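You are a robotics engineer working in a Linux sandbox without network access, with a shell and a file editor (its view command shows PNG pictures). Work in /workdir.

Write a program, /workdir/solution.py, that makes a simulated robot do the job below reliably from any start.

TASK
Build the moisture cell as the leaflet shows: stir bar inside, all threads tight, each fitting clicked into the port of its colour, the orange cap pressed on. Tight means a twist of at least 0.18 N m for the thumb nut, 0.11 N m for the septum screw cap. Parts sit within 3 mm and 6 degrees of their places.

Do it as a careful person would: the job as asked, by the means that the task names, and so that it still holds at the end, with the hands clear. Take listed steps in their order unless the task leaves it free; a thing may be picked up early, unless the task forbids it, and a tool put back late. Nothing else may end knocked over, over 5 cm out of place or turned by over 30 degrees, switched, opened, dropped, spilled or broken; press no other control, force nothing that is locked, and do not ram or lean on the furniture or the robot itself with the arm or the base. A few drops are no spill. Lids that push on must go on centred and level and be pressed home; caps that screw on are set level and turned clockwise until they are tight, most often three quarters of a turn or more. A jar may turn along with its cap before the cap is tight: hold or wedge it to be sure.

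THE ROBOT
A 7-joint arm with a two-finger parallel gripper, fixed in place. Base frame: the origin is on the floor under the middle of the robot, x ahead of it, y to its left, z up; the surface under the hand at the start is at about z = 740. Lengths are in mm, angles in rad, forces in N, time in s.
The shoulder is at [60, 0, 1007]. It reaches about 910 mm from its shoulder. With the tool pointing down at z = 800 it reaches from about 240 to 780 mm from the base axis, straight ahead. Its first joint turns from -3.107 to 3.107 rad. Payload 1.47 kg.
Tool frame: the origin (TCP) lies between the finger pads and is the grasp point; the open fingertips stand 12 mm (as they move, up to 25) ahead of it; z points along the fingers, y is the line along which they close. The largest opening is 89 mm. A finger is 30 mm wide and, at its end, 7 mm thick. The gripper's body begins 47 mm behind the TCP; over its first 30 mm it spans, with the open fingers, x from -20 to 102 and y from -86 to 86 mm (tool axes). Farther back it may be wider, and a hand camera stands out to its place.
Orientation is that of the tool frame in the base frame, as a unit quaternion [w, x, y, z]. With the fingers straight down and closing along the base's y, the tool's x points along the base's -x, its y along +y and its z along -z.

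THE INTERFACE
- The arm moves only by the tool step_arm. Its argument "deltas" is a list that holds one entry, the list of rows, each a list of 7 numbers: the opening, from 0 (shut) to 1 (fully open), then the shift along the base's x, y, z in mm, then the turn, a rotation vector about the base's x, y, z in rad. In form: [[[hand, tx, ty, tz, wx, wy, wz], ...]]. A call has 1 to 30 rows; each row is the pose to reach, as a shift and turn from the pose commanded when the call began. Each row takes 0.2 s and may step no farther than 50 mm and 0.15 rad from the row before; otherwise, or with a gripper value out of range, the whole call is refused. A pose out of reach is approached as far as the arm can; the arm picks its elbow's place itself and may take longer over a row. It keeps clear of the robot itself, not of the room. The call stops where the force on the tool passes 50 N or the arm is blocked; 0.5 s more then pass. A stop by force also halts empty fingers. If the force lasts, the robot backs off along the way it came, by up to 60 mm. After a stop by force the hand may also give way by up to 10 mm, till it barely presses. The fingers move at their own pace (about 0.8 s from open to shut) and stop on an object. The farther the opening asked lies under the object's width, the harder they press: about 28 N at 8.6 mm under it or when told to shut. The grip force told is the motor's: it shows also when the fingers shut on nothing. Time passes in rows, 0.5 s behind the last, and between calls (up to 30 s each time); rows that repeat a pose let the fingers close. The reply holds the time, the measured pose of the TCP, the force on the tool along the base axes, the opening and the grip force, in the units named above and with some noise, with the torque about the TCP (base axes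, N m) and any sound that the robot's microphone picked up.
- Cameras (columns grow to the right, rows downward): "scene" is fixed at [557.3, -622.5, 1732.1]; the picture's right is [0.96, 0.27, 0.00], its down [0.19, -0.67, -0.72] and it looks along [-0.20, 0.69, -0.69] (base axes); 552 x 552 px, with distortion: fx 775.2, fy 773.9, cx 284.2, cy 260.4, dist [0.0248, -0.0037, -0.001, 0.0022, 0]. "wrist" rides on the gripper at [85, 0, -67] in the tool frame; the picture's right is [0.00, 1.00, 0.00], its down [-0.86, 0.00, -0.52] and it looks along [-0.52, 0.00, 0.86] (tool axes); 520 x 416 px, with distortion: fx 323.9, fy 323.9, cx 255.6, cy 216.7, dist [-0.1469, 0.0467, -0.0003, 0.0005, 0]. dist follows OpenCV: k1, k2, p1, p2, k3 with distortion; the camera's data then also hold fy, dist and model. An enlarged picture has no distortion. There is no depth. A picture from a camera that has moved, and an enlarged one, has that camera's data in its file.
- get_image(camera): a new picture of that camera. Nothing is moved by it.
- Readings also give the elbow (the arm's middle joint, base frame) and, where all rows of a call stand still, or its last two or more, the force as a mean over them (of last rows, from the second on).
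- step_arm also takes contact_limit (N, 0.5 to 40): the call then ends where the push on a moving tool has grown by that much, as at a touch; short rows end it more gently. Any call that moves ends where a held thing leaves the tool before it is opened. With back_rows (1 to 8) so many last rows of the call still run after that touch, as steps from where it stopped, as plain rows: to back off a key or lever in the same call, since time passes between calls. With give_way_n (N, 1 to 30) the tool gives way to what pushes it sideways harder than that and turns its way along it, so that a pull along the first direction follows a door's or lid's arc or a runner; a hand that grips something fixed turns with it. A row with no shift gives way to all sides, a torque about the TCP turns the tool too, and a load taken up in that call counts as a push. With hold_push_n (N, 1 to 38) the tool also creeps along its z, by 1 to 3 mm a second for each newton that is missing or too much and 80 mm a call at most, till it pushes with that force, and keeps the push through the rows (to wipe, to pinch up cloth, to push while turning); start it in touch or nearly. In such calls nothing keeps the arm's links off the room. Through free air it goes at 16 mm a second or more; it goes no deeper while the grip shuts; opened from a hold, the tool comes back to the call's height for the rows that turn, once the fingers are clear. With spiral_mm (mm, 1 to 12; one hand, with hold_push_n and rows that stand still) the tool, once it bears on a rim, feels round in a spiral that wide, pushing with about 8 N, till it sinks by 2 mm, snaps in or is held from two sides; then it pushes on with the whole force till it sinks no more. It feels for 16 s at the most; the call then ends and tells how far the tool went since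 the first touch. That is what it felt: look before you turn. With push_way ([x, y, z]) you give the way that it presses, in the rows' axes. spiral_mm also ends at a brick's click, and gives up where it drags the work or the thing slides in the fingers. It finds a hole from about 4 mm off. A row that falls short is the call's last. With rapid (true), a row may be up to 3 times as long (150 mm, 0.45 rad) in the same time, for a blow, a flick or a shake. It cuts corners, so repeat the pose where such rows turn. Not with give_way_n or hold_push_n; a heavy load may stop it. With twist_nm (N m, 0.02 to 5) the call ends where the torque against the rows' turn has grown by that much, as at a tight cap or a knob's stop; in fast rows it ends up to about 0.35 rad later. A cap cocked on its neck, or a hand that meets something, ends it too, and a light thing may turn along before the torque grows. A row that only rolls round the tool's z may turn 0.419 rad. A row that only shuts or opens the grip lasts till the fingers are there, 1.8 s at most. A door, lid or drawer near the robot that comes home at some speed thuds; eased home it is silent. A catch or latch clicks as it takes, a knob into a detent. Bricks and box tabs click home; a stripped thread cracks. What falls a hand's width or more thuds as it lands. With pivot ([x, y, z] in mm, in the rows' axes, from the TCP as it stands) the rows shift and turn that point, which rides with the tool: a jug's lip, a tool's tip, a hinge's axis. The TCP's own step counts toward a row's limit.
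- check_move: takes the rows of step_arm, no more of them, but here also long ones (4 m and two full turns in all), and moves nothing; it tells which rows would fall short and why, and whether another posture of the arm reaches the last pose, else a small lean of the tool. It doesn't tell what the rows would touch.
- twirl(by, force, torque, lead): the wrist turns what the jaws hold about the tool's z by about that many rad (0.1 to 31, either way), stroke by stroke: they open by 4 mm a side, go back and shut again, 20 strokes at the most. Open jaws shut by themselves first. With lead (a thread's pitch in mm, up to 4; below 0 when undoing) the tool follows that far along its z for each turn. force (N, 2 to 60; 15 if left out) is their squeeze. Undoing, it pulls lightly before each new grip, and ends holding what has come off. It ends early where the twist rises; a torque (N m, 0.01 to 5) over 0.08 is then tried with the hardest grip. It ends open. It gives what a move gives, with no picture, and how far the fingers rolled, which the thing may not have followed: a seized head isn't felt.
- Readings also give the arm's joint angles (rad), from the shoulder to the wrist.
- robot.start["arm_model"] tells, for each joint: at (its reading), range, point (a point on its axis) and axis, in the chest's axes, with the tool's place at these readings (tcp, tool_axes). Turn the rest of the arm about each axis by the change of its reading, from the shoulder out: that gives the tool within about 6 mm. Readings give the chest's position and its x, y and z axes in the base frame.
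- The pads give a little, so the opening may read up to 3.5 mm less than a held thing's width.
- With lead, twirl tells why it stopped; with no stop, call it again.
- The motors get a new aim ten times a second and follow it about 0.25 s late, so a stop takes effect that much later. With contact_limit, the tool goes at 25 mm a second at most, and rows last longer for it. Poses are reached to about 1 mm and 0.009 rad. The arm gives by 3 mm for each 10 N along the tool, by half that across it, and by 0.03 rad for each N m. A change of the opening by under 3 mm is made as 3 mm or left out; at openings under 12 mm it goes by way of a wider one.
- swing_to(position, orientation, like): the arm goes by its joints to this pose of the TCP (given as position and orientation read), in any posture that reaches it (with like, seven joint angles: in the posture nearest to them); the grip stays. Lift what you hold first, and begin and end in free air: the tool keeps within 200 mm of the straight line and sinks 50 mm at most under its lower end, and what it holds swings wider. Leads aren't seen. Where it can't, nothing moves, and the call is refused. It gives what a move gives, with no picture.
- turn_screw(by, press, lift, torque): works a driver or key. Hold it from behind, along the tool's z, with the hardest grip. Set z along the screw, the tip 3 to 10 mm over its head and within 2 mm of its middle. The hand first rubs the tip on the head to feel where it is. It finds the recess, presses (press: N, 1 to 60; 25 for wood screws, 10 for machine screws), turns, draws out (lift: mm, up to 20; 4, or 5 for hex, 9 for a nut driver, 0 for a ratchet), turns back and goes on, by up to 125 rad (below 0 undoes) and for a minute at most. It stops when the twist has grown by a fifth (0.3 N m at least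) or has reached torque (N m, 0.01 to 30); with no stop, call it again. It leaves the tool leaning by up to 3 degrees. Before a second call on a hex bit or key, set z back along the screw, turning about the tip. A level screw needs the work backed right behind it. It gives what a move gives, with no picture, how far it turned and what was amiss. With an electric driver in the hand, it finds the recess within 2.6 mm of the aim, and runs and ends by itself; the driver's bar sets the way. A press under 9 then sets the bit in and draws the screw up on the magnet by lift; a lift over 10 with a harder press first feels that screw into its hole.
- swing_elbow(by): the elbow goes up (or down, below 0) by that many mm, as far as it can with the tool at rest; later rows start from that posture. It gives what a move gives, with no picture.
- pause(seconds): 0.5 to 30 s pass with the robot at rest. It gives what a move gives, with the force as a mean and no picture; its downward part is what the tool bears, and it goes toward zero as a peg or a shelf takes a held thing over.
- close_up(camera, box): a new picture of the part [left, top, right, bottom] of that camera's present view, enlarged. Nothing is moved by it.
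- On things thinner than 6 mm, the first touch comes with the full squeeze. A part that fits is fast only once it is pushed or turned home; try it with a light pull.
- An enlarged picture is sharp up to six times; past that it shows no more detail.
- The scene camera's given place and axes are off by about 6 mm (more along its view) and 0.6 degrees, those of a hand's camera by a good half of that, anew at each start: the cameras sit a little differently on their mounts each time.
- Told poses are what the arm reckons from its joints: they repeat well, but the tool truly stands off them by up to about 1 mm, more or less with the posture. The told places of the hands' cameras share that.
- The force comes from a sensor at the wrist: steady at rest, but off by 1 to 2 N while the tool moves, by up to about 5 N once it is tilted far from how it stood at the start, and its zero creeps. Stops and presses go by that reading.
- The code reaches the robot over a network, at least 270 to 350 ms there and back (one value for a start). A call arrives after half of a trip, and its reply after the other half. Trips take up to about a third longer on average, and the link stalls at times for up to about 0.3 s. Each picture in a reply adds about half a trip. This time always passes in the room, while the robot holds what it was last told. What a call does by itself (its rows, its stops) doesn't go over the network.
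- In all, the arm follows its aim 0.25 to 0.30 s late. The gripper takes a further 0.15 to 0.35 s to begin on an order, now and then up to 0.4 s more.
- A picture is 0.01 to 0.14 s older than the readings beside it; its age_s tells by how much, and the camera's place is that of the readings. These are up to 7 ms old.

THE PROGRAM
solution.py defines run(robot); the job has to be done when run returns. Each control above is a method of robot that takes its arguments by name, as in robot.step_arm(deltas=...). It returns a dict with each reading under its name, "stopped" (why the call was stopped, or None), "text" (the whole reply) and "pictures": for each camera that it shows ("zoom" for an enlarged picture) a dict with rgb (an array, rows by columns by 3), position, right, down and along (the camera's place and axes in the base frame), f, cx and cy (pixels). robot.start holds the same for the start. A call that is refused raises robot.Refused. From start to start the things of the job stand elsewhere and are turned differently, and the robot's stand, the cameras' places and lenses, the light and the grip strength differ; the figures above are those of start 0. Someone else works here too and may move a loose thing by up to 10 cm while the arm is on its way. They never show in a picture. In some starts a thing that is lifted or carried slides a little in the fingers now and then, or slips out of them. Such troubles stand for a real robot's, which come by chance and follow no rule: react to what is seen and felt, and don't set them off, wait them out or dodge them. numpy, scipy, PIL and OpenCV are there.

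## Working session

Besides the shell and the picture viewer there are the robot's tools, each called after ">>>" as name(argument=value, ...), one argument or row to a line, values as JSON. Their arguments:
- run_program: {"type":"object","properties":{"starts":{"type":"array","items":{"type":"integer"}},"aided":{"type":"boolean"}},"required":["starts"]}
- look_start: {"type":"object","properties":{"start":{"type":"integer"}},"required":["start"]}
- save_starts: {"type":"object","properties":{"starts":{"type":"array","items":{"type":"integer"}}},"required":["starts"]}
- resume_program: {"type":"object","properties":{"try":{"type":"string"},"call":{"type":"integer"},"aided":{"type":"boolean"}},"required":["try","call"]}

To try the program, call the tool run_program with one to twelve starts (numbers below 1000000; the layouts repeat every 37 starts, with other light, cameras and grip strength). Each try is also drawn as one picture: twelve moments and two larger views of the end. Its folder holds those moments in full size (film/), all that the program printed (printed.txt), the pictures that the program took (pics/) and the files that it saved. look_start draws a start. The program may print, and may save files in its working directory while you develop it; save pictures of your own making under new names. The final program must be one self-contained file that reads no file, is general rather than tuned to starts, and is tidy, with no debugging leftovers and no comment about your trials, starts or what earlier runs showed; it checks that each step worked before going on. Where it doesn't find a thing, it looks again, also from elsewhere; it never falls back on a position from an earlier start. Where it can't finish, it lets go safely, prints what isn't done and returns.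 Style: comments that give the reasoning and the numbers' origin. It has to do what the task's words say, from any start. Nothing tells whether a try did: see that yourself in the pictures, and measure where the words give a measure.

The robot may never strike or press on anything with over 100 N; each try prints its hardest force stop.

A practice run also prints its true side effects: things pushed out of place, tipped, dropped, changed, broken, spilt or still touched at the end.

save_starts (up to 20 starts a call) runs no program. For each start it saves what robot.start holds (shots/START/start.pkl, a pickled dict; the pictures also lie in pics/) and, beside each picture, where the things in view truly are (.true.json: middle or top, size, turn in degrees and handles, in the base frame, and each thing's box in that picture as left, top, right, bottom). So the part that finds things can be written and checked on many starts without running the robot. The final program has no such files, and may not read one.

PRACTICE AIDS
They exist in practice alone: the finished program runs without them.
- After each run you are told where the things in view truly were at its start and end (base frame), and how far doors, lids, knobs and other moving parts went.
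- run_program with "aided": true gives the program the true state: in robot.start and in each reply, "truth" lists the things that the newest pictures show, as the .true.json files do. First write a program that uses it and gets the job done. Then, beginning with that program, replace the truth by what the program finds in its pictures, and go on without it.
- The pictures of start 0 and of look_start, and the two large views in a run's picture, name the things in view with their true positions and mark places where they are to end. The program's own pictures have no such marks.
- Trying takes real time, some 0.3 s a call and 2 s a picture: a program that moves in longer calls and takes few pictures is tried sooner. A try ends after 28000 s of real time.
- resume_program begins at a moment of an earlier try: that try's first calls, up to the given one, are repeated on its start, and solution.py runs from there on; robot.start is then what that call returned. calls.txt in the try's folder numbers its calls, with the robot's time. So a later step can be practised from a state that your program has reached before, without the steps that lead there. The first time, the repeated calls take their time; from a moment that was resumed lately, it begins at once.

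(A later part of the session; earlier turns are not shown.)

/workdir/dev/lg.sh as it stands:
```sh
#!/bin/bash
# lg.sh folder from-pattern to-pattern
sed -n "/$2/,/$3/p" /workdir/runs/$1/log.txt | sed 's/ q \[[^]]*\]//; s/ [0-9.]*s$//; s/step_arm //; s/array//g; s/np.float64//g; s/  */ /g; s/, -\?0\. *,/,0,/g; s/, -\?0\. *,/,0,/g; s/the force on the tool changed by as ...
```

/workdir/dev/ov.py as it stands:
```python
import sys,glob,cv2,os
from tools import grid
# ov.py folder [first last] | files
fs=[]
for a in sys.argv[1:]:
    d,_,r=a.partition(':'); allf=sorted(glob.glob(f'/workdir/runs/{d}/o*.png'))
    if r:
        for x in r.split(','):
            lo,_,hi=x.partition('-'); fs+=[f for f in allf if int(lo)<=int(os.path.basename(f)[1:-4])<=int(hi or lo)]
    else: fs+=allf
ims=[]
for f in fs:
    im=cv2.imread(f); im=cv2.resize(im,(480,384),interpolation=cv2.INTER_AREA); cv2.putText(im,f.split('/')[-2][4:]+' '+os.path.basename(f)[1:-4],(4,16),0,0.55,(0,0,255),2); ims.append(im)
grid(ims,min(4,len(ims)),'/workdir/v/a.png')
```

```bash
cd /workdir; grep -E 'TEXT|probe|^left|twirl|sound|^# (sight|in hand|inspect)|STATE|^plan|^truth' runs/011_start0/log.txt | sed 's/array//g; s/np.float64//g; s/  */ /g' | cut -c1-420; grep -m3 close_up runs/011_start0/log.txt
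```

```text
=== STATE 0 call 26
plan glass cell ((0.5385185185185185), (3.2043675170680876e-09), ([ 0., 0., -1.]), ([ 0. , 0. , 44.8]))
# inspect glass cell [-0.23 -0.47 0. ] 0.71 0.47
# in hand [-0.19 -0.26 0.51] [-0. -0.01 -0. ] 0.51
# in hand [ 0.23 -0.3 -0.09] [ 0. 0. -0.] 0.6
# sight [ 0.28 -0.12 0.09] 0.81
truth [(([ 0.86, 0.7 , 95.9 ]), 0, 126.0)] [ 0.77 0.39 96.2 ]
left -0.20000000000004547
# sight [-0.63 -0.49 0.02] 0.61
truth [(([ 0.16, -0.01, 70.9 ]), 0, 125.0)] [-0.05 -0.85 70.5 ]
=== STATE glass call 47
plan stir bar ((0.7718421052631579), (4.133671328231326e-09), ([-1., 0., -0.]), ([-2., 0., 12.]))
# inspect stir bar [-0.2 -0.33 0. ] 0.84 0.66
# in hand [-0.05 -0.63 0.1 ] [-0. 0. 0.] 0.81
# in hand [-0.76 -0.15 0.02] [ 0. -0.1 -0. ] 0.61
# sight [ 0.92 -0.14 0.17] 0.56
truth [(([ 0.16, -0.01, 125.9 ]), 90, -135.0)] [ -0.03 0.03 125.5 ]
left 0.2999999999999545
# sight [-2.04 -2.39 0. ] 0.23
truth [(([ 9.36, -7.78, 42.9 ]), 92, 20.0)] [ 1.23 0.37 60.5 ]
=== STATE bar call 68
plan seal ring ((2.8), (2.3802627727933996e-09), ([ 0., 0., -1.]), ([ 0. , 40.7, 6.8]))
# inspect seal ring [ 0.44 -0.52 0. ] 0.54 0.73
# in hand [-0.21 0.26 -0.26] [-0. 0. -0.] 0.91
# in hand [-0.16 0.3 -0.24] [-0. 0. 0.] 0.81
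# sight [ 0.93 0.07 -0.12] 0.68
truth [(([ -0.55, -0.72, 128.9 ]), 0, 112.0)] [ 0.08 -0.54 128.14]
left 0.900000000000091
# sight [-0.85 -0.06 -0.64] 0.92
truth [(([ 0.86, 0.7 , 103.9 ]), 0, 112.0)] [ 1.09 0.31 104.08]
=== STATE ring call 94
plan lid ((2.0), (0.07918450750518513), ([ 0., 0., -1.]), ([ 0. , 0. , 19.8]))
# inspect lid [0.58 0.36 0. ] 0.82 0.79
# in hand [ 0.28 -0.32 -0.28] [-0. -0. 0.] 0.89
# in hand [ 0.32 -0.33 -0.25] [-0. 0. 0.] 0.85
# sight [ 0.17 -2.32 0. ] 0.75
truth [(([ 0.16, -0.01, 157.9 ]), 0, -45.0)] [ 0.47 0.01 157.95]
left 0.3000000000000682
# sight [-0.17 -0.18 0.05] 0.81
truth [(([ -0.55, 0.7 , 123.9 ]), 0, -45.0)] [ 0.27 0.42 123.5 ]
=== STATE lid call 119
plan thumb nut ((2.0), (0.5080645617358459), ([ 0., 0., -1.]), ([0. , 0. , 8.8]))
# inspect thumb nut [0.32 0.05 0. ] 0.93 0.71
# in hand [ 0.07 -0.23 -0.1 ] [-0. 0. 0.] 0.92
# in hand [-0.13 -0.26 0.15] [-0. 0. 0.] 0.9
# sight [ 0.37 -0.09 0. ] 0.85
truth [(([ 116.31, -162.51, 7.9 ]), 0, 20.0), (([-64.22, 20.42, 151.9 ]), 0, 69.0)] [-64.1 20.25 152.1 ]
left 5.800000000000068
143 twirl {'by': 20, 'force': 15, 'torque': 0.25, 'lead': 1.0} t 306.8 p [342.0, 432.1, 897.8] F [-0.41, 0.15, -0.35] T [-0.02, -0.05, 0.0] w 38.8 0.0 fingers rolled: 20.001 strokes: 7 233.4s
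TEXT ['chest axes: [[1.0, 0.0, 0.0], [0.0, 1.0, 0.0], [0.0, 0.0, 1.0]]', 'fingers rolled: 20.001', 'strokes: 7'] None h 4.199600782177754
144 twirl {'by': 20, 'force': 15, 'torque': 0.25, 'lead': 1.0} t 369.6 p [342.0, 433.1, 895.5] F [-0.58, 0.35, -0.62] T [-0.05, -0.1, 0.0] w 38.8 0.1 fingers rolled: 16.057 strokes: 6 238.4s
TEXT ['chest axes: [[1.0, 0.0, 0.0], [0.0, 1.0, 0.0], [0.0, 0.0, 1.0]]', 'fingers rolled: 16.057', 'strokes: 6'] None h 1.8984929104498178
145 twirl {'by': 20, 'force': 15, 'torque': 0.25, 'lead': 1.0} t 393.0 p [341.2, 432.8, 895.2] F [-0.48, 0.19, -0.66] T [-0.03, -0.09, 0.0] w 38.4 0.0 fingers rolled: 1.431 strokes: 3 stopped: the twist at the wrist rose to the torque asked for 96.1s
TEXT ['fingers rolled: 1.431', 'strokes: 3', 'stopped: the twist at the wrist rose to the torque asked for'] the twist at the wrist rose to the torque asked for h 1.5950478057262671
# sight [-0.42 -0.06 -0. ] 0.93
truth [(([ 116.31, -162.51, 7.9 ]), 0, 20.0), (([-64.22, 20.42, 127.9 ]), 0, 54.0)] [-63.67 20.2 127.5 ]
=== STATE nut0 call 148
plan thumb nut ((2.0), (5.113926544118512e-09), ([ 0., 0., -1.]), ([0. , 0. , 8.8]))
# inspect thumb nut [-0.02 0.04 0. ] 0.94 0.69
# in hand [-0.14 -0.23 -0.02] [-0. 0. 0.] 0.88
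# in hand [-0.87 -0.21 0.78] [-0. -0. -0.] 0.93
# sight [ 0.05 -0.1 0. ] 0.66
truth [(([ 63.77, 19.87, 151.9 ]), 0, 19.0), (([-64.22, 20.42, 127.9 ]), 0, 54.0)] [ 64.06 19.68 151.4 ]
left 5.900000000000091
166 twirl {'by': 20, 'force': 15, 'torque': 0.25, 'lead': 1.0} t 488.3 p [432.4, 341.8, 896.0] F [-0.91, 0.25, -0.52] T [-0.04, -0.15, 0.0] w 38.8 0.0 fingers rolled: 20.001 strokes: 7 203.6s
TEXT ['chest axes: [[1.0, 0.0, 0.0], [0.0, 1.0, 0.0], [0.0, 0.0, 1.0]]', 'fingers rolled: 20.001', 'strokes: 7'] None h 3.1009399487854807
167 twirl {'by': 20, 'force': 15, 'torque': 0.25, 'lead': 1.0} t 550.6 p [432.3, 341.7, 894.7] F [-0.5, 0.18, -0.42] T [-0.03, -0.08, 0.0] w 38.8 0.1 fingers rolled: 16.057 strokes: 6 230.4s
TEXT ['chest axes: [[1.0, 0.0, 0.0], [0.0, 1.0, 0.0], [0.0, 0.0, 1.0]]', 'fingers rolled: 16.057', 'strokes: 6'] None h 1.807695166791632
168 twirl {'by': 20, 'force': 15, 'torque': 0.25, 'lead': 1.0} t 609.0 p [432.8, 342.1, 894.0] F [-0.2, 0.12, -0.72] T [-0.01, -0.06, 0.0] w 38.4 0.1 fingers rolled: 4.224 strokes: 7 stopped: the twist at the wrist rose to the torque asked for 225.9s
TEXT ['fingers rolled: 4.224', 'strokes: 7', 'stopped: the twist at the wrist rose to the torque asked for'] the twist at the wrist rose to the torque asked for h 1.1069532870427565
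# sight [ 0.08 -0.09 -0.03] 0.95
truth [(([ 64.48, 20.57, 127.9 ]), 0, 1.0), (([-64.22, 20.42, 127.9 ]), 0, 54.0)] [ 64.11 19.97 127.5 ]
=== STATE nut1 call 171
plan septum ((2.3333333333333335), (5.319878920482136e-09), ([ 0., 0., -1.]), ([ 0., 0., 10.]))
# inspect septum [ 0.21 -0.13 0. ] 0.89 0.75
# in hand [-0.51 -0.22 0.06] [-0. -0. -0.] 0.83
# in hand [-0.49 -0.24 0.06] [-0. -0.01 -0. ] 0.83
# sight [-0.31 0.04 0.28] 0.83
truth [(([ 0.86, 0.7 , 160.9 ]), 0, -142.0)] [ 0.17 0.53 160.3 ]
left -0.2999999999999545
probe 0.5:2 0.5:4 0.5:5 0.5:7 0.5:8 0.5:10 0.5:12 0.4:14 0.4:14 0.4:17 0.4:18 0.3:21 0.3:22 0.2:24 0.2:25 0.2:27
# sight [ 0.65 -0.19 0.02] 0.91
truth [(([ 0.15, 1.41, 138.9 ]), 0, -142.0)] [ -0.21 0.78 138.2 ]
=== STATE septum call 208
plan septum screw cap ((0.9333333333333333), (3.6221574622341037e-09), ([ 0., 0., -1.]), ([0. , 0. , 5.8]))
# inspect septum screw cap [-0.46 -0.37 0. ] 0.81 0.59
# in hand [-0.56 -0.19 -0.31] [-0. 0. -0.] 0.9
# in hand [-0.85 -0.21 -1.5 ] [ 0. -0.01 0. ] 0.82
# sight [-0.36 0.23 0.55] 0.86
truth [(([ 2.28, 0.7 , 172.9 ]), 1, 112.0)] [ 1.29 0.58 171.35]
left 5.7999999999999545
226 twirl {'by': 12, 'force': 15, 'torque': 0.16, 'lead': 1.5} t 727.6 p [372.4, 373.4, 901.4] F [-0.62, 0.45, -0.54] T [-0.06, -0.09, 0.0] w 37.2 0.0 fingers rolled: 12.008 strokes: 5 170.3s
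TEXT ['chest axes: [[1.0, 0.0, 0.0], [0.0, 1.0, 0.0], [0.0, 0.0, 1.0]]', 'fingers rolled: 12.008', 'strokes: 5'] None h 1.6022931396486229
227 twirl {'by': 12, 'force': 15, 'torque': 0.16, 'lead': 1.5} t 765.6 p [373.0, 373.2, 899.4] F [-0.63, 0.49, -0.73] T [-0.08, -0.09, 0.01] w 36.0 0.1 fingers rolled: 6.859 strokes: 5 stopped: the twist at the wrist rose to the torque asked for 117.3s
TEXT ['fingers rolled: 6.859', 'strokes: 5', 'stopped: the twist at the wrist rose to the torque asked for'] the twist at the wrist rose to the torque asked for h -0.3954329187344001
# sight [-0.66 -0.38 0.1 ] 0.87
truth [(([ -0.55, 0.7 , 139.9 ]), 0, 110.0)] [ -0.14 0.33 138.75]
=== STATE screw call 230
plan drying tube ((3.1876165323917847), (5.3319718251099454e-09), ([ 1., 0., -0.]), ([ 1., 0., 56.]))
# inspect drying tube [-0.09 -0.3 0. ] 0.85 0.72
# in hand [-0.58 -0.34 -0.1 ] [-0. -0.01 0. ] 0.93
# in hand [-0.4 -0.44 -0.19] [-0. -0.01 -0. ] 0.78
# sight [-0.23 0.27 0.33] 0.88
truth [(([ 0.12, 28.28, 175.9 ]), 0, -46.0)] [ -0.09 27.99 175.77]
left 12.5
probe 12.8:1 12.5:3 12.0:5 11.7:5 11.4:7 11.1:8 10.8:9 7.0:5 6.8:6 6.5:7 6.2:9 5.9:11 5.8:12 5.8:13 5.6:15 5.1:17 5.2:17 4.8:19 4.8:21 4.5:23 0.3:18 0.4:17 0.3:22 0.4:24 0.3:26 0.2:28 0.3:28 -0.2:30 -1.2:29 -1.8:30
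# sight [-1.05 0.95 0.09] 0.69
truth [(([ -0.59, 28.98, 144.9 ]), 1, -46.0)] [ 0.09 28.69 142.65]
=== STATE tube call 284
15 close_up None
17 close_up None
20 close_up None
```

```bash
cd /workdir; grep -E 'TEXT|probe|^left|twirl|sound|STATE' runs/011_start10/log.txt | grep -v ^TEXT | sed 's/array//g; s/np.float64//g; s/  */ /g' | cut -c1-330; ls runs/011_start0 | grep -v -E '^(p|o)[0-9]+' ; cat runs/011_start0/printed.txt | head; sed -n '135,146p' runs/011_start0/calls.txt | cut -c1-200; dev/lg.sh 011_start0 '^245 ' 'STATE tube' | cut -c1-170 | head -50
```

```text
=== STATE 0 call 26
left 0.2999999999999545
=== STATE glass call 51
left 0.0
=== STATE bar call 74
left 1.5
=== STATE ring call 98
left 0.40000000000009095
=== STATE lid call 119
left 6.500000000000114
140 twirl {'by': 20, 'force': 15, 'torque': 0.25, 'lead': 1.0} t 288.7 p [448.6, 326.5, 898.4] F [-0.05, 0.12, 0.15] T [-0.01, -0.02, 0.0] w 38.9 0.1 fingers rolled: 15.882 strokes: 6 200.1s
141 twirl {'by': 20, 'force': 15, 'torque': 0.25, 'lead': 1.0} t 351.3 p [448.0, 326.1, 896.0] F [-0.31, 0.04, -0.09] T [-0.01, -0.02, -0.01] w 38.9 0.0 fingers rolled: 15.708 strokes: 6 239.1s
142 twirl {'by': 20, 'force': 15, 'torque': 0.25, 'lead': 1.0} t 387.7 p [448.3, 326.7, 895.5] F [-0.21, 0.21, -0.17] T [-0.04, -0.05, -0.01] w 38.3 0.1 fingers rolled: 5.411 strokes: 4 stopped: the twist at the wrist rose to the torque asked for 133.7s
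=== STATE nut0 call 145
left 6.500000000000114
161 twirl {'by': 20, 'force': 15, 'torque': 0.25, 'lead': 1.0} t 478.4 p [539.3, 235.8, 895.0] F [-0.37, 0.25, -0.09] T [-0.02, -0.07, -0.01] w 38.3 0.1 fingers rolled: 20.001 strokes: 7 211.3s
162 twirl {'by': 20, 'force': 15, 'torque': 0.25, 'lead': 1.0} t 539.9 p [539.2, 236.1, 892.1] F [-0.31, 0.24, 0.08] T [-0.05, -0.06, -0.01] w 38.3 0.1 fingers rolled: 16.581 strokes: 6 240.8s
163 twirl {'by': 20, 'force': 15, 'torque': 0.25, 'lead': 1.0} t 563.7 p [539.4, 235.8, 891.7] F [-0.18, 0.18, -0.13] T [-0.06, -0.01, 0.01] w 38.3 0.0 fingers rolled: 1.1 strokes: 3 stopped: the twist at the wrist rose to the torque asked for 98.5s
=== STATE nut1 call 166
left 0.2999999999999545
probe 0.2:2 0.2:4 0.2:6 0.2:7 0.2:8 0.2:10 0.2:12 0.2:13 0.2:15 0.2:17 0.2:18 0.2:20 0.2:22 0.2:24 0.2:25
=== STATE septum call 209
left 6.300000000000068
227 twirl {'by': 12, 'force': 15, 'torque': 0.16, 'lead': 1.5} t 700.5 p [479.4, 267.7, 903.0] F [-0.31, 0.17, -0.07] T [-0.03, -0.05, 0.0] w 36.0 0.2 fingers rolled: 12.008 strokes: 5 201.4s
228 twirl {'by': 12, 'force': 15, 'torque': 0.16, 'lead': 1.5} t 737.7 p [479.9, 267.5, 901.4] F [-0.3, 0.12, 0.06] T [-0.05, -0.04, -0.01] w 36.0 0.0 fingers rolled: 6.58 strokes: 4 stopped: the twist at the wrist rose to the torque asked for 129.7s
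=== STATE screw call 231
left 11.300000000000068
probe 10.9:2 10.7:5 8.2:4 7.9:5 7.5:5 7.0:6 6.5:8 6.4:9 6.0:10 5.8:11 5.2:13 1.9:9 1.1:10 1.1:11 1.0:13 1.1:15 1.1:17 1.1:19 1.0:21 1.0:23 1.0:25 1.0:27 1.0:29 0.9:31
=== STATE tube call 283
calls.txt
film
film.png
log.txt
pics
printed.txt
solution.py
state_0.pkl
state_bar.pkl
state_glass.pkl
state_lid.pkl
state_nut0.pkl
state_nut1.pkl
state_ring.pkl
state_screw.pkl
state_septum.pkl
state_tube.pkl
135 230.1 s close_up
136 231.7 s step_arm
137 232.8 s step_arm
138 233.8 s step_arm
139 234.9 s step_arm
140 236.0 s step_arm
141 237.1 s step_arm
142 239.0 s step_arm
143 306.8 s twirl
144 369.6 s twirl
145 393.0 s twirl
146 394.3 s step_arm
245 close_up None
# in hand [-0.4 -0.44 -0.19] [-0. -0.01 -0. ] 0.78
# sight [-0.23 0.27 0.33] 0.88
truth [(([ 0.12, 28.28, 175.9 ]), 0, -46.0)] [ -0.09 27.99 175.77]
246 (1, ([ 0. , 0.34, 0.39, -12.23,0,0, 0. ]), {}) t 796.5 p [410.3, 376.1, 926.1] F [-0.1, 0.3, -1.3] T [0.13, 0.17, -0.01] w 20.7 28.1
247 (1, ([ 0. , -0.31, 0.31, 0.28,0,0, 0. ]), {}) t 797.5 p [410.3, 376.2, 926.1] F [-0.4, 0.3, -1.2] T [0.12, 0.15, -0.02] w 20.7 28.0
248 (1, ([ 0. , -0.32, 0.34, 0.31,0,0, 0. ]), {}) t 798.7 p [409.9, 377.0, 926.9] F [-0.3, 0.4, -1.2] T [0.13, 0.16, -0.01] w 20.7 27.8
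249 (9, ([ 0.,0,0, -21.,0,0, 0.]), {'cl': 4}) t 800.6 p [410.1, 377.1, 920.4] F [-0.4, 0.3, 0.3] T [0.12, 0.17, -0.03] w 20.7 28.2 stopped in row 5: LIMIT; the commanded 
left 12.5
250 (1, ([ 0.,0,0, -1.,0,0, 0.]), {}) t 801.7 p [409.9, 376.9, 920.3] F [0.8, 1.0, 1.7] T [0.18, 0.13, -0.08] w 20.7 28.2
251 (1, ([ 0.,0,0, -1.,0,0, 0.]), {}) t 802.8 p [410.1, 376.9, 919.9] F [-0.2, 0.2, 3.1] T [0.16, 0.2, -0.03] w 20.7 27.7
252 (1, ([ 0.,0,0, -1.,0,0, 0.]), {}) t 803.9 p [409.9, 376.9, 919.4] F [0.9, 0.2, 5.0] T [0.18, 0.18, -0.03] w 20.7 27.8
253 (1, ([ 0.,0,0, -1.,0,0, 0.]), {}) t 805.0 p [410.1, 377.0, 919.1] F [-0.1, -0.5, 5.6] T [0.15, 0.23, 0.01] w 20.7 28.0
254 (1, ([ 0.,0,0, -1.,0,0, 0.]), {}) t 806.1 p [410.1, 376.6, 918.7] F [0.9, -0.4, 7.2] T [0.18, 0.21, -0.01] w 20.7 28.0
255 (1, ([ 0.,0,0, -1.,0,0, 0.]), {}) t 807.2 p [410.4, 376.7, 918.5] F [-0.1, -1.1, 7.8] T [0.16, 0.28, 0.02] w 20.7 27.8
256 (1, ([ 0.,0,0, -1.,0,0, 0.]), {}) t 808.3 p [410.1, 377.0, 918.1] F [0.7, -0.9, 9.2] T [0.2, 0.26, 0.01] w 20.7 27.7
257 (1, ([ 0.,0,0, -1.,0,0, 0.]), {}) t 809.4 p [409.9, 376.7, 914.4] F [-0.2, -0.3, 5.1] T [0.18, 0.25, 0.0] w 20.7 27.3
258 (1, ([ 0.,0,0, -1.,0,0, 0.]), {}) t 810.5 p [409.7, 376.5, 914.2] F [1.0, 0.1, 5.9] T [0.21, 0.21, -0.02] w 20.7 27.7
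259 (1, ([ 0.,0,0, -1.,0,0, 0.]), {}) t 811.6 p [410.0, 376.6, 913.9] F [-0.6, -1.0, 7.6] T [0.18, 0.31, 0.01] w 20.7 28.0
260 (1, ([ 0.,0,0, -1.,0,0, 0.]), {}) t 812.7 p [409.9, 376.5, 913.5] F [0.4, -1.1, 9.6] T [0.22, 0.3, -0.02] w 20.7 28.1
261 (1, ([ 0.,0,0, -1.,0,0, 0.]), {}) t 813.8 p [410.1, 376.6, 913.2] F [-1.0, -2.4, 11.5] T [0.19, 0.39, 0.03] w 20.7 28.3
262 (1, ([ 0.,0,0, -1.,0,0, 0.]), {}) t 814.9 p [410.0, 376.5, 913.1] F [0.1, -1.6, 12.1] T [0.22, 0.33, -0.01] w 20.7 27.5
263 (1, ([ 0.,0,0, -1.,0,0, 0.]), {}) t 816.0 p [410.4, 376.4, 913.1] F [-1.3, -2.8, 13.5] T [0.19, 0.43, 0.03] w 20.7 28.0
264 (1, ([ 0.,0,0, -1.,0,0, 0.]), {}) t 817.1 p [410.3, 376.3, 912.9] F [-0.4, -2.7, 15.4] T [0.23, 0.42, 0.0] w 20.7 27.4
265 (1, ([ 0.,0,0, -1.,0,0, 0.]), {}) t 818.2 p [410.2, 376.7, 912.4] F [-0.5, -4.5, 17.6] T [0.17, 0.44, 0.02] w 20.7 28.0
266 (1, ([ 0.,0,0, -1.,0,0, 0.]), {}) t 819.3 p [410.2, 376.5, 912.4] F [-0.5, -3.1, 17.4] T [0.25, 0.45, 0.01] w 20.7 27.8
267 (1, ([ 0.,0,0, -1.,0,0, 0.]), {}) t 820.4 p [410.3, 376.7, 912.1] F [-0.5, -4.9, 19.6] T [0.19, 0.48, 0.03] w 20.7 27.6
268 (1, ([ 0.,0,0, -1.,0,0, 0.]), {}) t 821.5 p [410.5, 376.3, 911.9] F [-0.7, -4.1, 21.0] T [0.25, 0.52, 0.03] w 20.7 27.8
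269 (1, ([ 0.,0,0, -1.,0,0, 0.]), {}) t 822.6 p [410.5, 376.5, 911.6] F [-0.7, -5.7, 23.3] T [0.22, 0.57, 0.07] w 20.7 27.9
270 (1, ([ 0.,0,0, -1.,0,0, 0.]), {}) t 823.7 p [410.2, 376.5, 907.5] F [-0.5, -2.8, 17.8] T [0.3, 0.46, 0.08] w 20.7 27.9 heard: snap
271 (1, ([ 0.,0,0, -1.,0,0, 0.]), {}) t 824.8 p [410.2, 376.5, 907.5] F [-0.2, -3.0, 17.7] T [0.33, 0.51, 0.08] w 20.7 28.0
272 (1, ([ 0.,0,0, -1.,0,0, 0.]), {}) t 826.0 p [410.2, 376.5, 907.5] F [-0.7, -5.8, 22.3] T [0.27, 0.56, 0.08] w 20.7 27.9
273 (1, ([ 0.,0,0, -1.,0,0, 0.]), {}) t 827.1 p [410.2, 376.5, 907.5] F [-0.6, -4.2, 23.8] T [0.26, 0.58, 0.09] w 20.7 28.4
274 (1, ([ 0.,0,0, -1.,0,0, 0.]), {}) t 828.2 p [410.3, 376.5, 907.4] F [-0.6, -6.5, 26.1] T [0.31, 0.64, 0.14] w 20.7 28.2
275 (1, ([ 0.,0,0, -1.,0,0, 0.]), {}) t 829.4 p [410.3, 376.5, 907.2] F [-0.6, -6.8, 28.0] T [0.35, 0.71, 0.14] w 20.7 27.8
276 (1, ([ 0.,0,0, -1.,0,0, 0.]), {}) t 830.5 p [410.3, 376.5, 907.2] F [-0.7, -6.9, 28.0] T [0.36, 0.71, 0.14] w 20.7 28.0
277 (1, ([ 0.,0,0, -1.,0,0, 0.]), {}) t 831.6 p [410.3, 376.4, 906.7] F [-0.8, -7.3, 29.8] T [0.41, 0.78, 0.14] w 20.4 27.8
278 (1, ([ 0.,0,0, -1.,0,0, 0.]), {}) t 832.7 p [410.6, 376.0, 905.7] F [-0.7, -7.4, 29.5] T [0.43, 0.81, 0.14] w 20.4 27.7
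279 (1, ([ 0.,0,0, -1.,0,0, 0.]), {}) t 833.8 p [410.7, 375.9, 905.0] F [-0.9, -7.6, 30.7] T [0.41, 0.81, 0.14] w 20.4 27.9
probe 12.8:1 12.5:3 12.0:5 11.7:5 11.4:7 11.1:8 10.8:9 7.0:5 6.8:6 6.5:7 6.2:9 5.9:11 5.8:12 5.8:13 5.6:15 5.1:17 5.2:17 4.8:19 4.8:21 4.5:23 0.3:18 0.4:17 0.3:22 0.4:24 
280 (1, ([0. ,0,0, 9.12,0,0, 0. ]), {}) t 834.9 p [410.4, 376.2, 905.3] F [0.1, -2.5, 12.9] T [0.36, 0.48, 0.07] w 20.4 28.1
281 (2, ([0.35,0,0,0,0,0, 0. ]), {}) t 837.0 p [410.4, 376.0, 905.2] F [-0.28, 0.67, -0.23] T [0.09, 0.14, -0.03] w 31.3 0.0
282 (2, ([ 0.35,0,0, 50. ,0,0, 0. ]), {}) t 838.4 p [409.4, 377.1, 949.0] F [-0.7, 0.5, -0.8] T [0.09, 0.14, -0.04] w 31.3 0.0
283 close_up None
# sight [-1.05 0.95 0.09] 0.69
truth [(([ -0.59, 28.98, 144.9 ]), 1, -46.0)] [ 0.09 28.69 142.65]
284 (1, ([ 0.35,0,0, 10. ,0,0, 0. ]), {}) t 840.1 p [409.6, 377.1, 958.9] F [-0.3, 0.3, -1.2] T [0.14, 0.18, -0.03] w 31.3 0.0
=== STATE tube call 284
```

View /workdir/runs/011_start0/film.png

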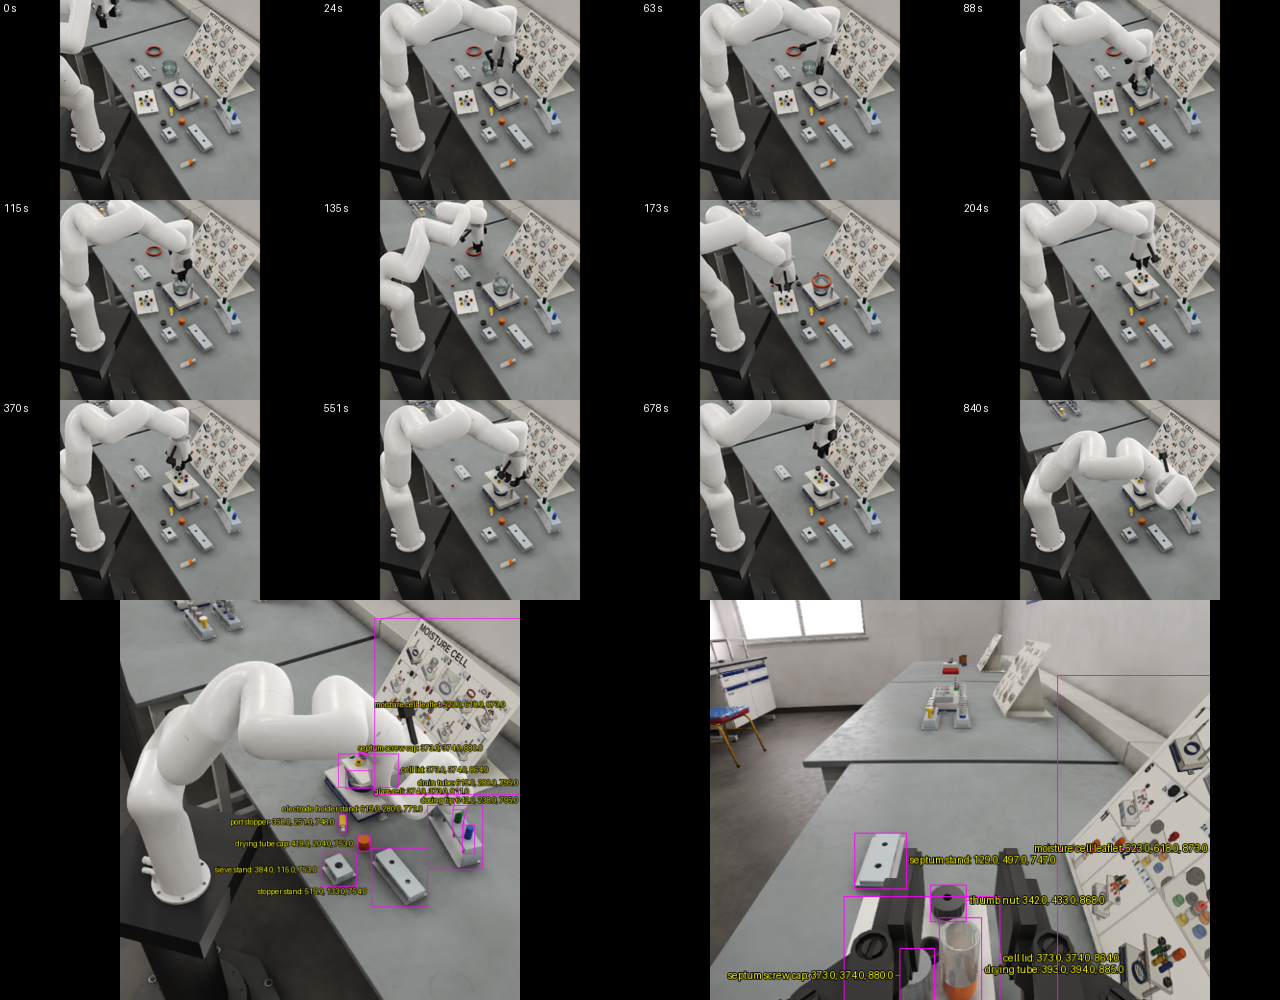

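```bash
cd /workdir; grep -n heard runs/011_start*/log.txt | sed 's/array//g; s/  */ /g' | cut -c1-260; ls -l --time-style=full-iso runs/011_start0/{solution.py,state_0.pkl,state_lid.pkl,state_nut1.pkl,state_tube.pkl,film.png} runs/011_start10/state_tube.pkl | cut -c24-; dev/lg.sh 011_start10 '^25[0-9] ' 'STATE tube' | cut -c1-150 | tail -32
```

```text
runs/011_start0/log.txt:386:270 step_arm (1, ([ 0., -0., -0., -1., 0., 0., 0.]), {}) t 823.7 p [410.2, 376.5, 907.5] F [-0.5, -2.8, 17.8] T [0.3, 0.46, 0.08] w 20.7 27.9 heard: snap 9.6s
runs/011_start10/log.txt:382:266 step_arm (1, ([ 0., -0., -0., -1., 0., 0., 0.]), {}) t 788.8 p [514.1, 273.7, 914.7] F [-1.9, 0.1, 6.8] T [-0.03, 0.09, 0.03] w 20.8 28.1 heard: snap 4.3s
t 1142198 1970-01-01 00:00:00.000000000 +0000 runs/011_start0/film.png
t   90627 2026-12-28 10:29:29.026240314 +0000 runs/011_start0/solution.py
t 1572146 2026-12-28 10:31:53.857126781 +0000 runs/011_start0/state_0.pkl
t 1572146 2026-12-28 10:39:46.947586883 +0000 runs/011_start0/state_lid.pkl
t 1572146 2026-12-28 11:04:04.150939047 +0000 runs/011_start0/state_nut1.pkl
t 1572147 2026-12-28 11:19:03.538140899 +0000 runs/011_start0/state_tube.pkl
t 1572143 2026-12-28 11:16:14.138114036 +0000 runs/011_start10/state_tube.pkl
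256 (1, ([ 0.,0,0, -1.,0,0, 0.]), {}) t 778.0 p [513.7, 273.6, 923.5] F [-0.7, 0.5, 2.0] T [-0.05, 0.0, 0.01] w 20.8 27.9
257 (1, ([ 0.,0,0, -1.,0,0, 0.]), {}) t 779.0 p [513.8, 273.8, 921.0] F [-0.3, 1.0, 1.5] T [-0.01, 0.0, 0.02] w 20.8 27.9
258 (1, ([ 0.,0,0, -1.,0,0, 0.]), {}) t 780.1 p [513.8, 273.8, 920.7] F [-0.5, 1.1, 2.0] T [-0.03, 0.01, 0.04] w 20.8 27.4
259 (1, ([ 0.,0,0, -1.,0,0, 0.]), {}) t 781.4 p [513.8, 273.6, 920.3] F [-0.4, 1.0, 2.6] T [-0.02, 0.02, 0.04] w 20.8 28.1
260 (1, ([ 0.,0,0, -1.,0,0, 0.]), {}) t 782.5 p [513.8, 273.6, 919.8] F [-0.7, 0.5, 3.9] T [-0.02, 0.03, 0.02] w 20.8 27.8
261 (1, ([ 0.,0,0, -1.,0,0, 0.]), {}) t 783.5 p [513.9, 273.5, 919.3] F [-1.3, 0.4, 5.9] T [-0.05, 0.05, 0.03] w 20.8 27.6
262 (1, ([ 0.,0,0, -1.,0,0, 0.]), {}) t 784.6 p [513.9, 273.5, 919.2] F [-1.4, 0.3, 6.4] T [-0.02, 0.1, 0.05] w 20.8 28.1
263 (1, ([ 0.,0,0, -1.,0,0, 0.]), {}) t 785.7 p [514.0, 273.6, 918.7] F [-1.6, 0.0, 7.9] T [-0.03, 0.11, 0.04] w 20.8 27.5
264 (1, ([ 0.,0,0, -1.,0,0, 0.]), {}) t 786.7 p [514.0, 273.6, 918.5] F [-2.0, -0.3, 8.3] T [0.0, 0.13, 0.01] w 20.8 27.7
265 (1, ([ 0.,0,0, -1.,0,0, 0.]), {}) t 787.8 p [514.0, 273.4, 917.9] F [-2.1, -0.8, 10.2] T [0.01, 0.18, 0.02] w 20.8 27.3
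266 (1, ([ 0.,0,0, -1.,0,0, 0.]), {}) t 788.8 p [514.1, 273.7, 914.7] F [-1.9, 0.1, 6.8] T [-0.03, 0.09, 0.03] w 20.8 28.1 heard: snap
267 (1, ([ 0.,0,0, -1.,0,0, 0.]), {}) t 789.9 p [513.9, 273.6, 913.9] F [-1.8, 0.0, 7.3] T [0.01, 0.12, 0.03] w 20.8 28.2
268 (1, ([ 0.,0,0, -1.,0,0, 0.]), {}) t 790.9 p [513.8, 273.6, 913.9] F [-1.8, -0.4, 8.8] T [-0.01, 0.14, 0.05] w 20.8 28.0
269 (1, ([ 0.,0,0, -1.,0,0, 0.]), {}) t 792.0 p [513.8, 273.6, 913.8] F [-2.4, -0.6, 10.7] T [-0.02, 0.15, 0.05] w 20.8 28.3
270 (1, ([ 0.,0,0, -1.,0,0, 0.]), {}) t 793.0 p [513.8, 273.6, 913.8] F [-2.7, -1.2, 12.6] T [0.01, 0.21, 0.04] w 20.8 27.8
271 (1, ([ 0.,0,0, -1.,0,0, 0.]), {}) t 794.0 p [513.8, 273.7, 913.7] F [-3.0, -1.5, 14.5] T [0.03, 0.25, 0.07] w 20.8 27.9
272 (1, ([ 0.,0,0, -1.,0,0, 0.]), {}) t 795.1 p [513.7, 273.8, 913.7] F [-3.6, -1.9, 16.6] T [0.05, 0.26, 0.07] w 20.8 27.7
273 (1, ([ 0.,0,0, -1.,0,0, 0.]), {}) t 796.2 p [513.7, 273.8, 913.6] F [-4.1, -2.3, 18.6] T [0.06, 0.28, 0.06] w 20.8 28.0
274 (1, ([ 0.,0,0, -1.,0,0, 0.]), {}) t 797.2 p [513.7, 273.8, 913.6] F [-4.3, -2.8, 20.3] T [0.07, 0.34, 0.14] w 20.8 27.7
275 (1, ([ 0.,0,0, -1.,0,0, 0.]), {}) t 798.3 p [513.7, 273.7, 913.5] F [-4.8, -2.9, 22.7] T [0.0, 0.32, 0.15] w 20.8 27.8
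276 (1, ([ 0.,0,0, -1.,0,0, 0.]), {}) t 799.3 p [513.7, 273.7, 913.5] F [-5.1, -3.5, 24.4] T [0.04, 0.38, 0.12] w 20.8 27.7
277 (1, ([ 0.,0,0, -1.,0,0, 0.]), {}) t 800.4 p [513.7, 273.7, 913.5] F [-5.4, -3.9, 26.4] T [0.04, 0.41, 0.14] w 20.8 27.9
278 (1, ([ 0.,0,0, -1.,0,0, 0.]), {}) t 801.5 p [513.7, 273.7, 913.4] F [-5.9, -4.1, 28.1] T [0.06, 0.43, 0.14] w 20.8 28.2
probe 10.9:2 10.7:5 8.2:4 7.9:5 7.5:5 7.0:6 6.5:8 6.4:9 6.0:10 5.8:11 5.2:13 1.9:9 1.1:10 1.1:11 1.0:13 1.1:15 1.1:17 1.1:19 1.0:21 1.0:23 1.0:25 1.0:
279 (1, ([0. ,0,0, 9.21,0,0, 0. ]), {}) t 802.5 p [513.6, 273.9, 913.5] F [-2.4, -0.6, 11.3] T [0.12, 0.17, 0.08] w 20.8 28.0
280 (2, ([0.35,0,0,0,0,0, 0. ]), {}) t 804.6 p [513.7, 273.7, 913.6] F [-0.26, 1.32, 0.83] T [-0.05, -0.05, -0.03] w 31.4 0.1
281 (2, ([ 0.35,0,0, 50. ,0,0, 0. ]), {}) t 805.9 p [513.5, 273.2, 958.9] F [-0.9, 0.7, -0.8] T [0.0, -0.01, -0.01] w 31.4 0.0
282 close_up None
# sight [ 0.46 -0.65 -0.06] 0.76
truth [(([ 0.61, 28.68, 145.04]), 0, -45.0)] [ -0.39 28.99 145.45]
283 (1, ([ 0.35,0,0, 10. ,0,0, 0. ]), {}) t 807.5 p [513.1, 273.3, 969.6] F [-0.7, 0.9, -0.3] T [-0.05, -0.03, 0.01] w 31.4 0.0
=== STATE tube call 283
```

```bash
cd /workdir; ls v | head -80; cat shots/0/pics/000_scene.true.json | head -c 1500
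```

```text
a.png
b.png
c.png
leaf.png
sc0.png
sc12.png
sc18.png
sc6.png
{"time_s": 0.0, "things": [{"name": "glass cell", "centre": [275.0, 526.0, 776.0], "size": [84.0, 84.0, 72.0], "yaw": 127.0, "tilt": 0, "foot_top_z": [740.0, 812.0], "box": [281, 164, 324, 214]}, {"name": "cell stir bar", "centre": [179.0, 551.0, 744.0], "size": [8.0, 8.0, 25.0], "yaw": -128.0, "tilt": 90, "foot_top_z": [738.0, 750.0], "box": [255, 185, 264, 192]}, {"name": "seal ring", "centre": [132.0, 706.0, 746.0], "size": [93.0, 93.0, 12.0], "yaw": -159.0, "tilt": 0, "foot_top_z": [740.0, 752.0], "box": [238, 127, 281, 156]}, {"name": "cell lid", "centre": [218.0, 284.0, 754.0], "size": [156.0, 100.0, 28.0], "yaw": -63.0, "tilt": 0, "foot_top_z": [740.0, 768.0], "box": [203, 247, 272, 319]}, {"name": "septum", "centre": [116.0, 377.0, 748.0], "size": [15.0, 15.0, 17.0], "yaw": -105.0, "tilt": 0, "foot_top_z": [740.0, 757.0], "box": [196, 231, 205, 241]}, {"name": "sieve cartridge", "centre": [505.0, 352.0, 769.0], "size": [16.0, 16.0, 58.0], "yaw": -48.0, "tilt": 0, "foot_top_z": [740.0, 798.0], "box": [397, 263, 410, 292]}, {"name": "thumb nut", "centre": [340.0, 176.0, 748.0], "size": [26.0, 26.0, 16.0], "yaw": 20.0, "tilt": 0, "foot_top_z": [740.0, 756.0], "box": [277, 330, 294, 346]}, {"name": "thumb nut", "centre": [244.0, 425.0, 748.0], "size": [26.0, 26.0, 16.0], "yaw": -157.0, "tilt": 0, "foot_top_z": [740.0, 756.0], "box": [265, 225, 280, 238]}, {"name": "septum screw cap", "centre": [36.0, 594.0, 750.0], "size": [24.0, 24.0, 20.0], "yaw": 139.0, "tilt": 0, "foo
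```

```bash
cd /workdir; cat dev/t8.py dev/t9.py; grep -m2 'stopped in row' runs/011_start0/log.txt | cut -c150-500; ls shots; cd dev; python ov.py 011_start0:60-68,283 011_start10:66-74,282; ls ../runs
```

```text
# offline planning on true layouts
from tools import *
load_src(globals())
bases=pk('bases.pkl'); cal=pk('cal.pkl')
def world(i):
    arm=mkarm(globals(),folder(i)); arm.mount=Pose(*cal[i][:2]); bench=Bench(arm.linkage.shoulder); bench.base.pose=Pose(*cal[i][2:])
    f=f'/tmp/world{i}.pkl'
    every=[bench.leaflet]+bench.stands+bench.parts
    if not os.path.exists(f):
        views=[mkview(globals(),p,arm) for p in pics(folder(i))[:3]]
        F=Finder(bench); F.find_leaflet(views)
        for v in views: v.balance(bench.shapes())
        F.find_area(views)
        for th in bench.parts[:10]+bench.stands+bench.parts[10:]:
            F.find(th,views,th.kind.rests[:2] if th.kind is SIEVE else th.kind.rests[:1])
        pickle.dump([None if t.pose is None else (t.pose.p,t.pose.R) for t in every],open(f,'wb'))
    for t,p in zip(every,pk(f)): t.pose=p and Pose(*p)
    return arm,bench
if __name__=='__main__':
  for i in map(int,sys.argv[1:]):
    arm,bench=world(i); P=Pilot(arm,bench); F=Finder(bench); F.area=bench.base.pose([[-580,-260,0],[580,-260,0],[580,400,0],[-580,400,0]])[:,:2].astype(np.float32); B=bench.base.pose; L=B*upright([0,0,110]); part=bench.part
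    nuts=[t for t in bench.parts if t.kind is NUT]
    port=lambda c,h:L*upright(PORTS[c]+UP*h)
    seq=[(part(GLASS),B*upright([0,0,35]),()),(part(BAR),B*Pose([-12.5,0,35+4+26],turn(EY*math.pi/2)),(part(GLASS),)),(part(RING),B*upright([0,0,98]),(part(GLASS),)),(part(LID),L,()),
      (nuts[0],L*upright(STUDS[0]+UP*10),()),(nuts[1],L*upright(STUDS[1]+UP*10),()),(part(SEPTUM),L*upright([0,0,20]),()),(part(SCREW_CAP),L*upright([0,0,19]),()),
      (part(TUBE),port('orange',2),()),(part(SIEVE),port('orange',20),()),(part(CAP),port('orange',55),()),(part(STOPPER),port('yellow',2),()),(part(DOSER),port('blue',-34),()),(part(ELECTRODE),port('black',-34),()),(part(DRAIN),port('green',-34),())]
    s=f'{i}: '
    for th,goal,hosts in seq:
        if th.pose is None: continue
        t=time.time(); H=holds_for(th.kind,th.pose,goal); S=source(P,th); D=destination(P,th,goal,hosts); r=best_hold(H,S,D)
        if r:
            h,a=r; c=h.cost+a.cost+D.approach(h).cost; tip=h.tool(UP*tips_ahead(h.width)); tilt=math.atan2(h.tool.axis@h.tool.R[:,0].dot(np.diag([1,1,0]))/max(1e-9,norm(h.tool.R[:2,0])),-h.tool.axis[2])
            s+=f'{th.kind.name[:3]}{th.kind.name[-3:]} {c:.1f}'+('' if h.coaxial else f'(t{tilt:.1f} x{tip[0]:.0f})')+f'h{tip[2]:.0f} '
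        else:
            p=parking(P,F,th,D); s+=f'{th.kind.name} PARK '+('NONE!!! ' if p is None else f'w{p[1].width:.0f} c{p[1].cost+p[2].cost:.1f} ')
        if time.time()-t>6: s+=f'[{time.time()-t:.0f}s] '
        th.pose=goal
    print(s,flush=True)
from t8 import *
for i,K in ((1,STOPPER),(5,SIEVE),(9,TUBE),(12,SEPTUM),(12,RING),(0,STOPPER)):
  for built in (0,1):
    arm,bench=world(i); th=bench.part(K); B=bench.base.pose
    P=Pilot(arm,bench); F=Finder(bench); F.area=bench.base.pose([[-580,-260,0],[580,-260,0],[580,400,0],[-580,400,0]])[:,:2].astype(np.float32)
    if built: bench.part(LID).pose=B*upright([0,0,110]); bench.part(GLASS).pose=B*upright([0,0,35])
    t=time.time(); r=parking(P,F,th)
    print(i,K.name,built,r and (B.local(r[0].p),r[1].width,round(r[1].cost,1),round(r[2].cost,1),r[2].opening),round(time.time()-t,1))
.0] T [-0.01, -0.07, 0.0] w 84.0 26.6 stopped in row 7: the force on the tool changed by as much as was asked; the commanded pose now lies on the row's line, as far along as the tool got 8.3s
 -0.05, 0.0] w 10.9 28.1 stopped in row 6: the force on the tool changed by as much as was asked; the commanded pose now lies on the row's line, as far along as the tool got 11.2s
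0
1
10
11
12
13
14
15
16
17
18
19
2
3
4
5
6
7
8
9
002_start0
003_start0
004_start0
005_start0
006_start1
006_start2
006_start3
007_start1
008_start1
009_start0
009_start1
009_start10
009_start11
009_start12
009_start13
009_start4
009_start5
009_start6
009_start7
009_start8
009_start9
010_start0
010_start10
010_start4
010_start9
011_start0
011_start10
```

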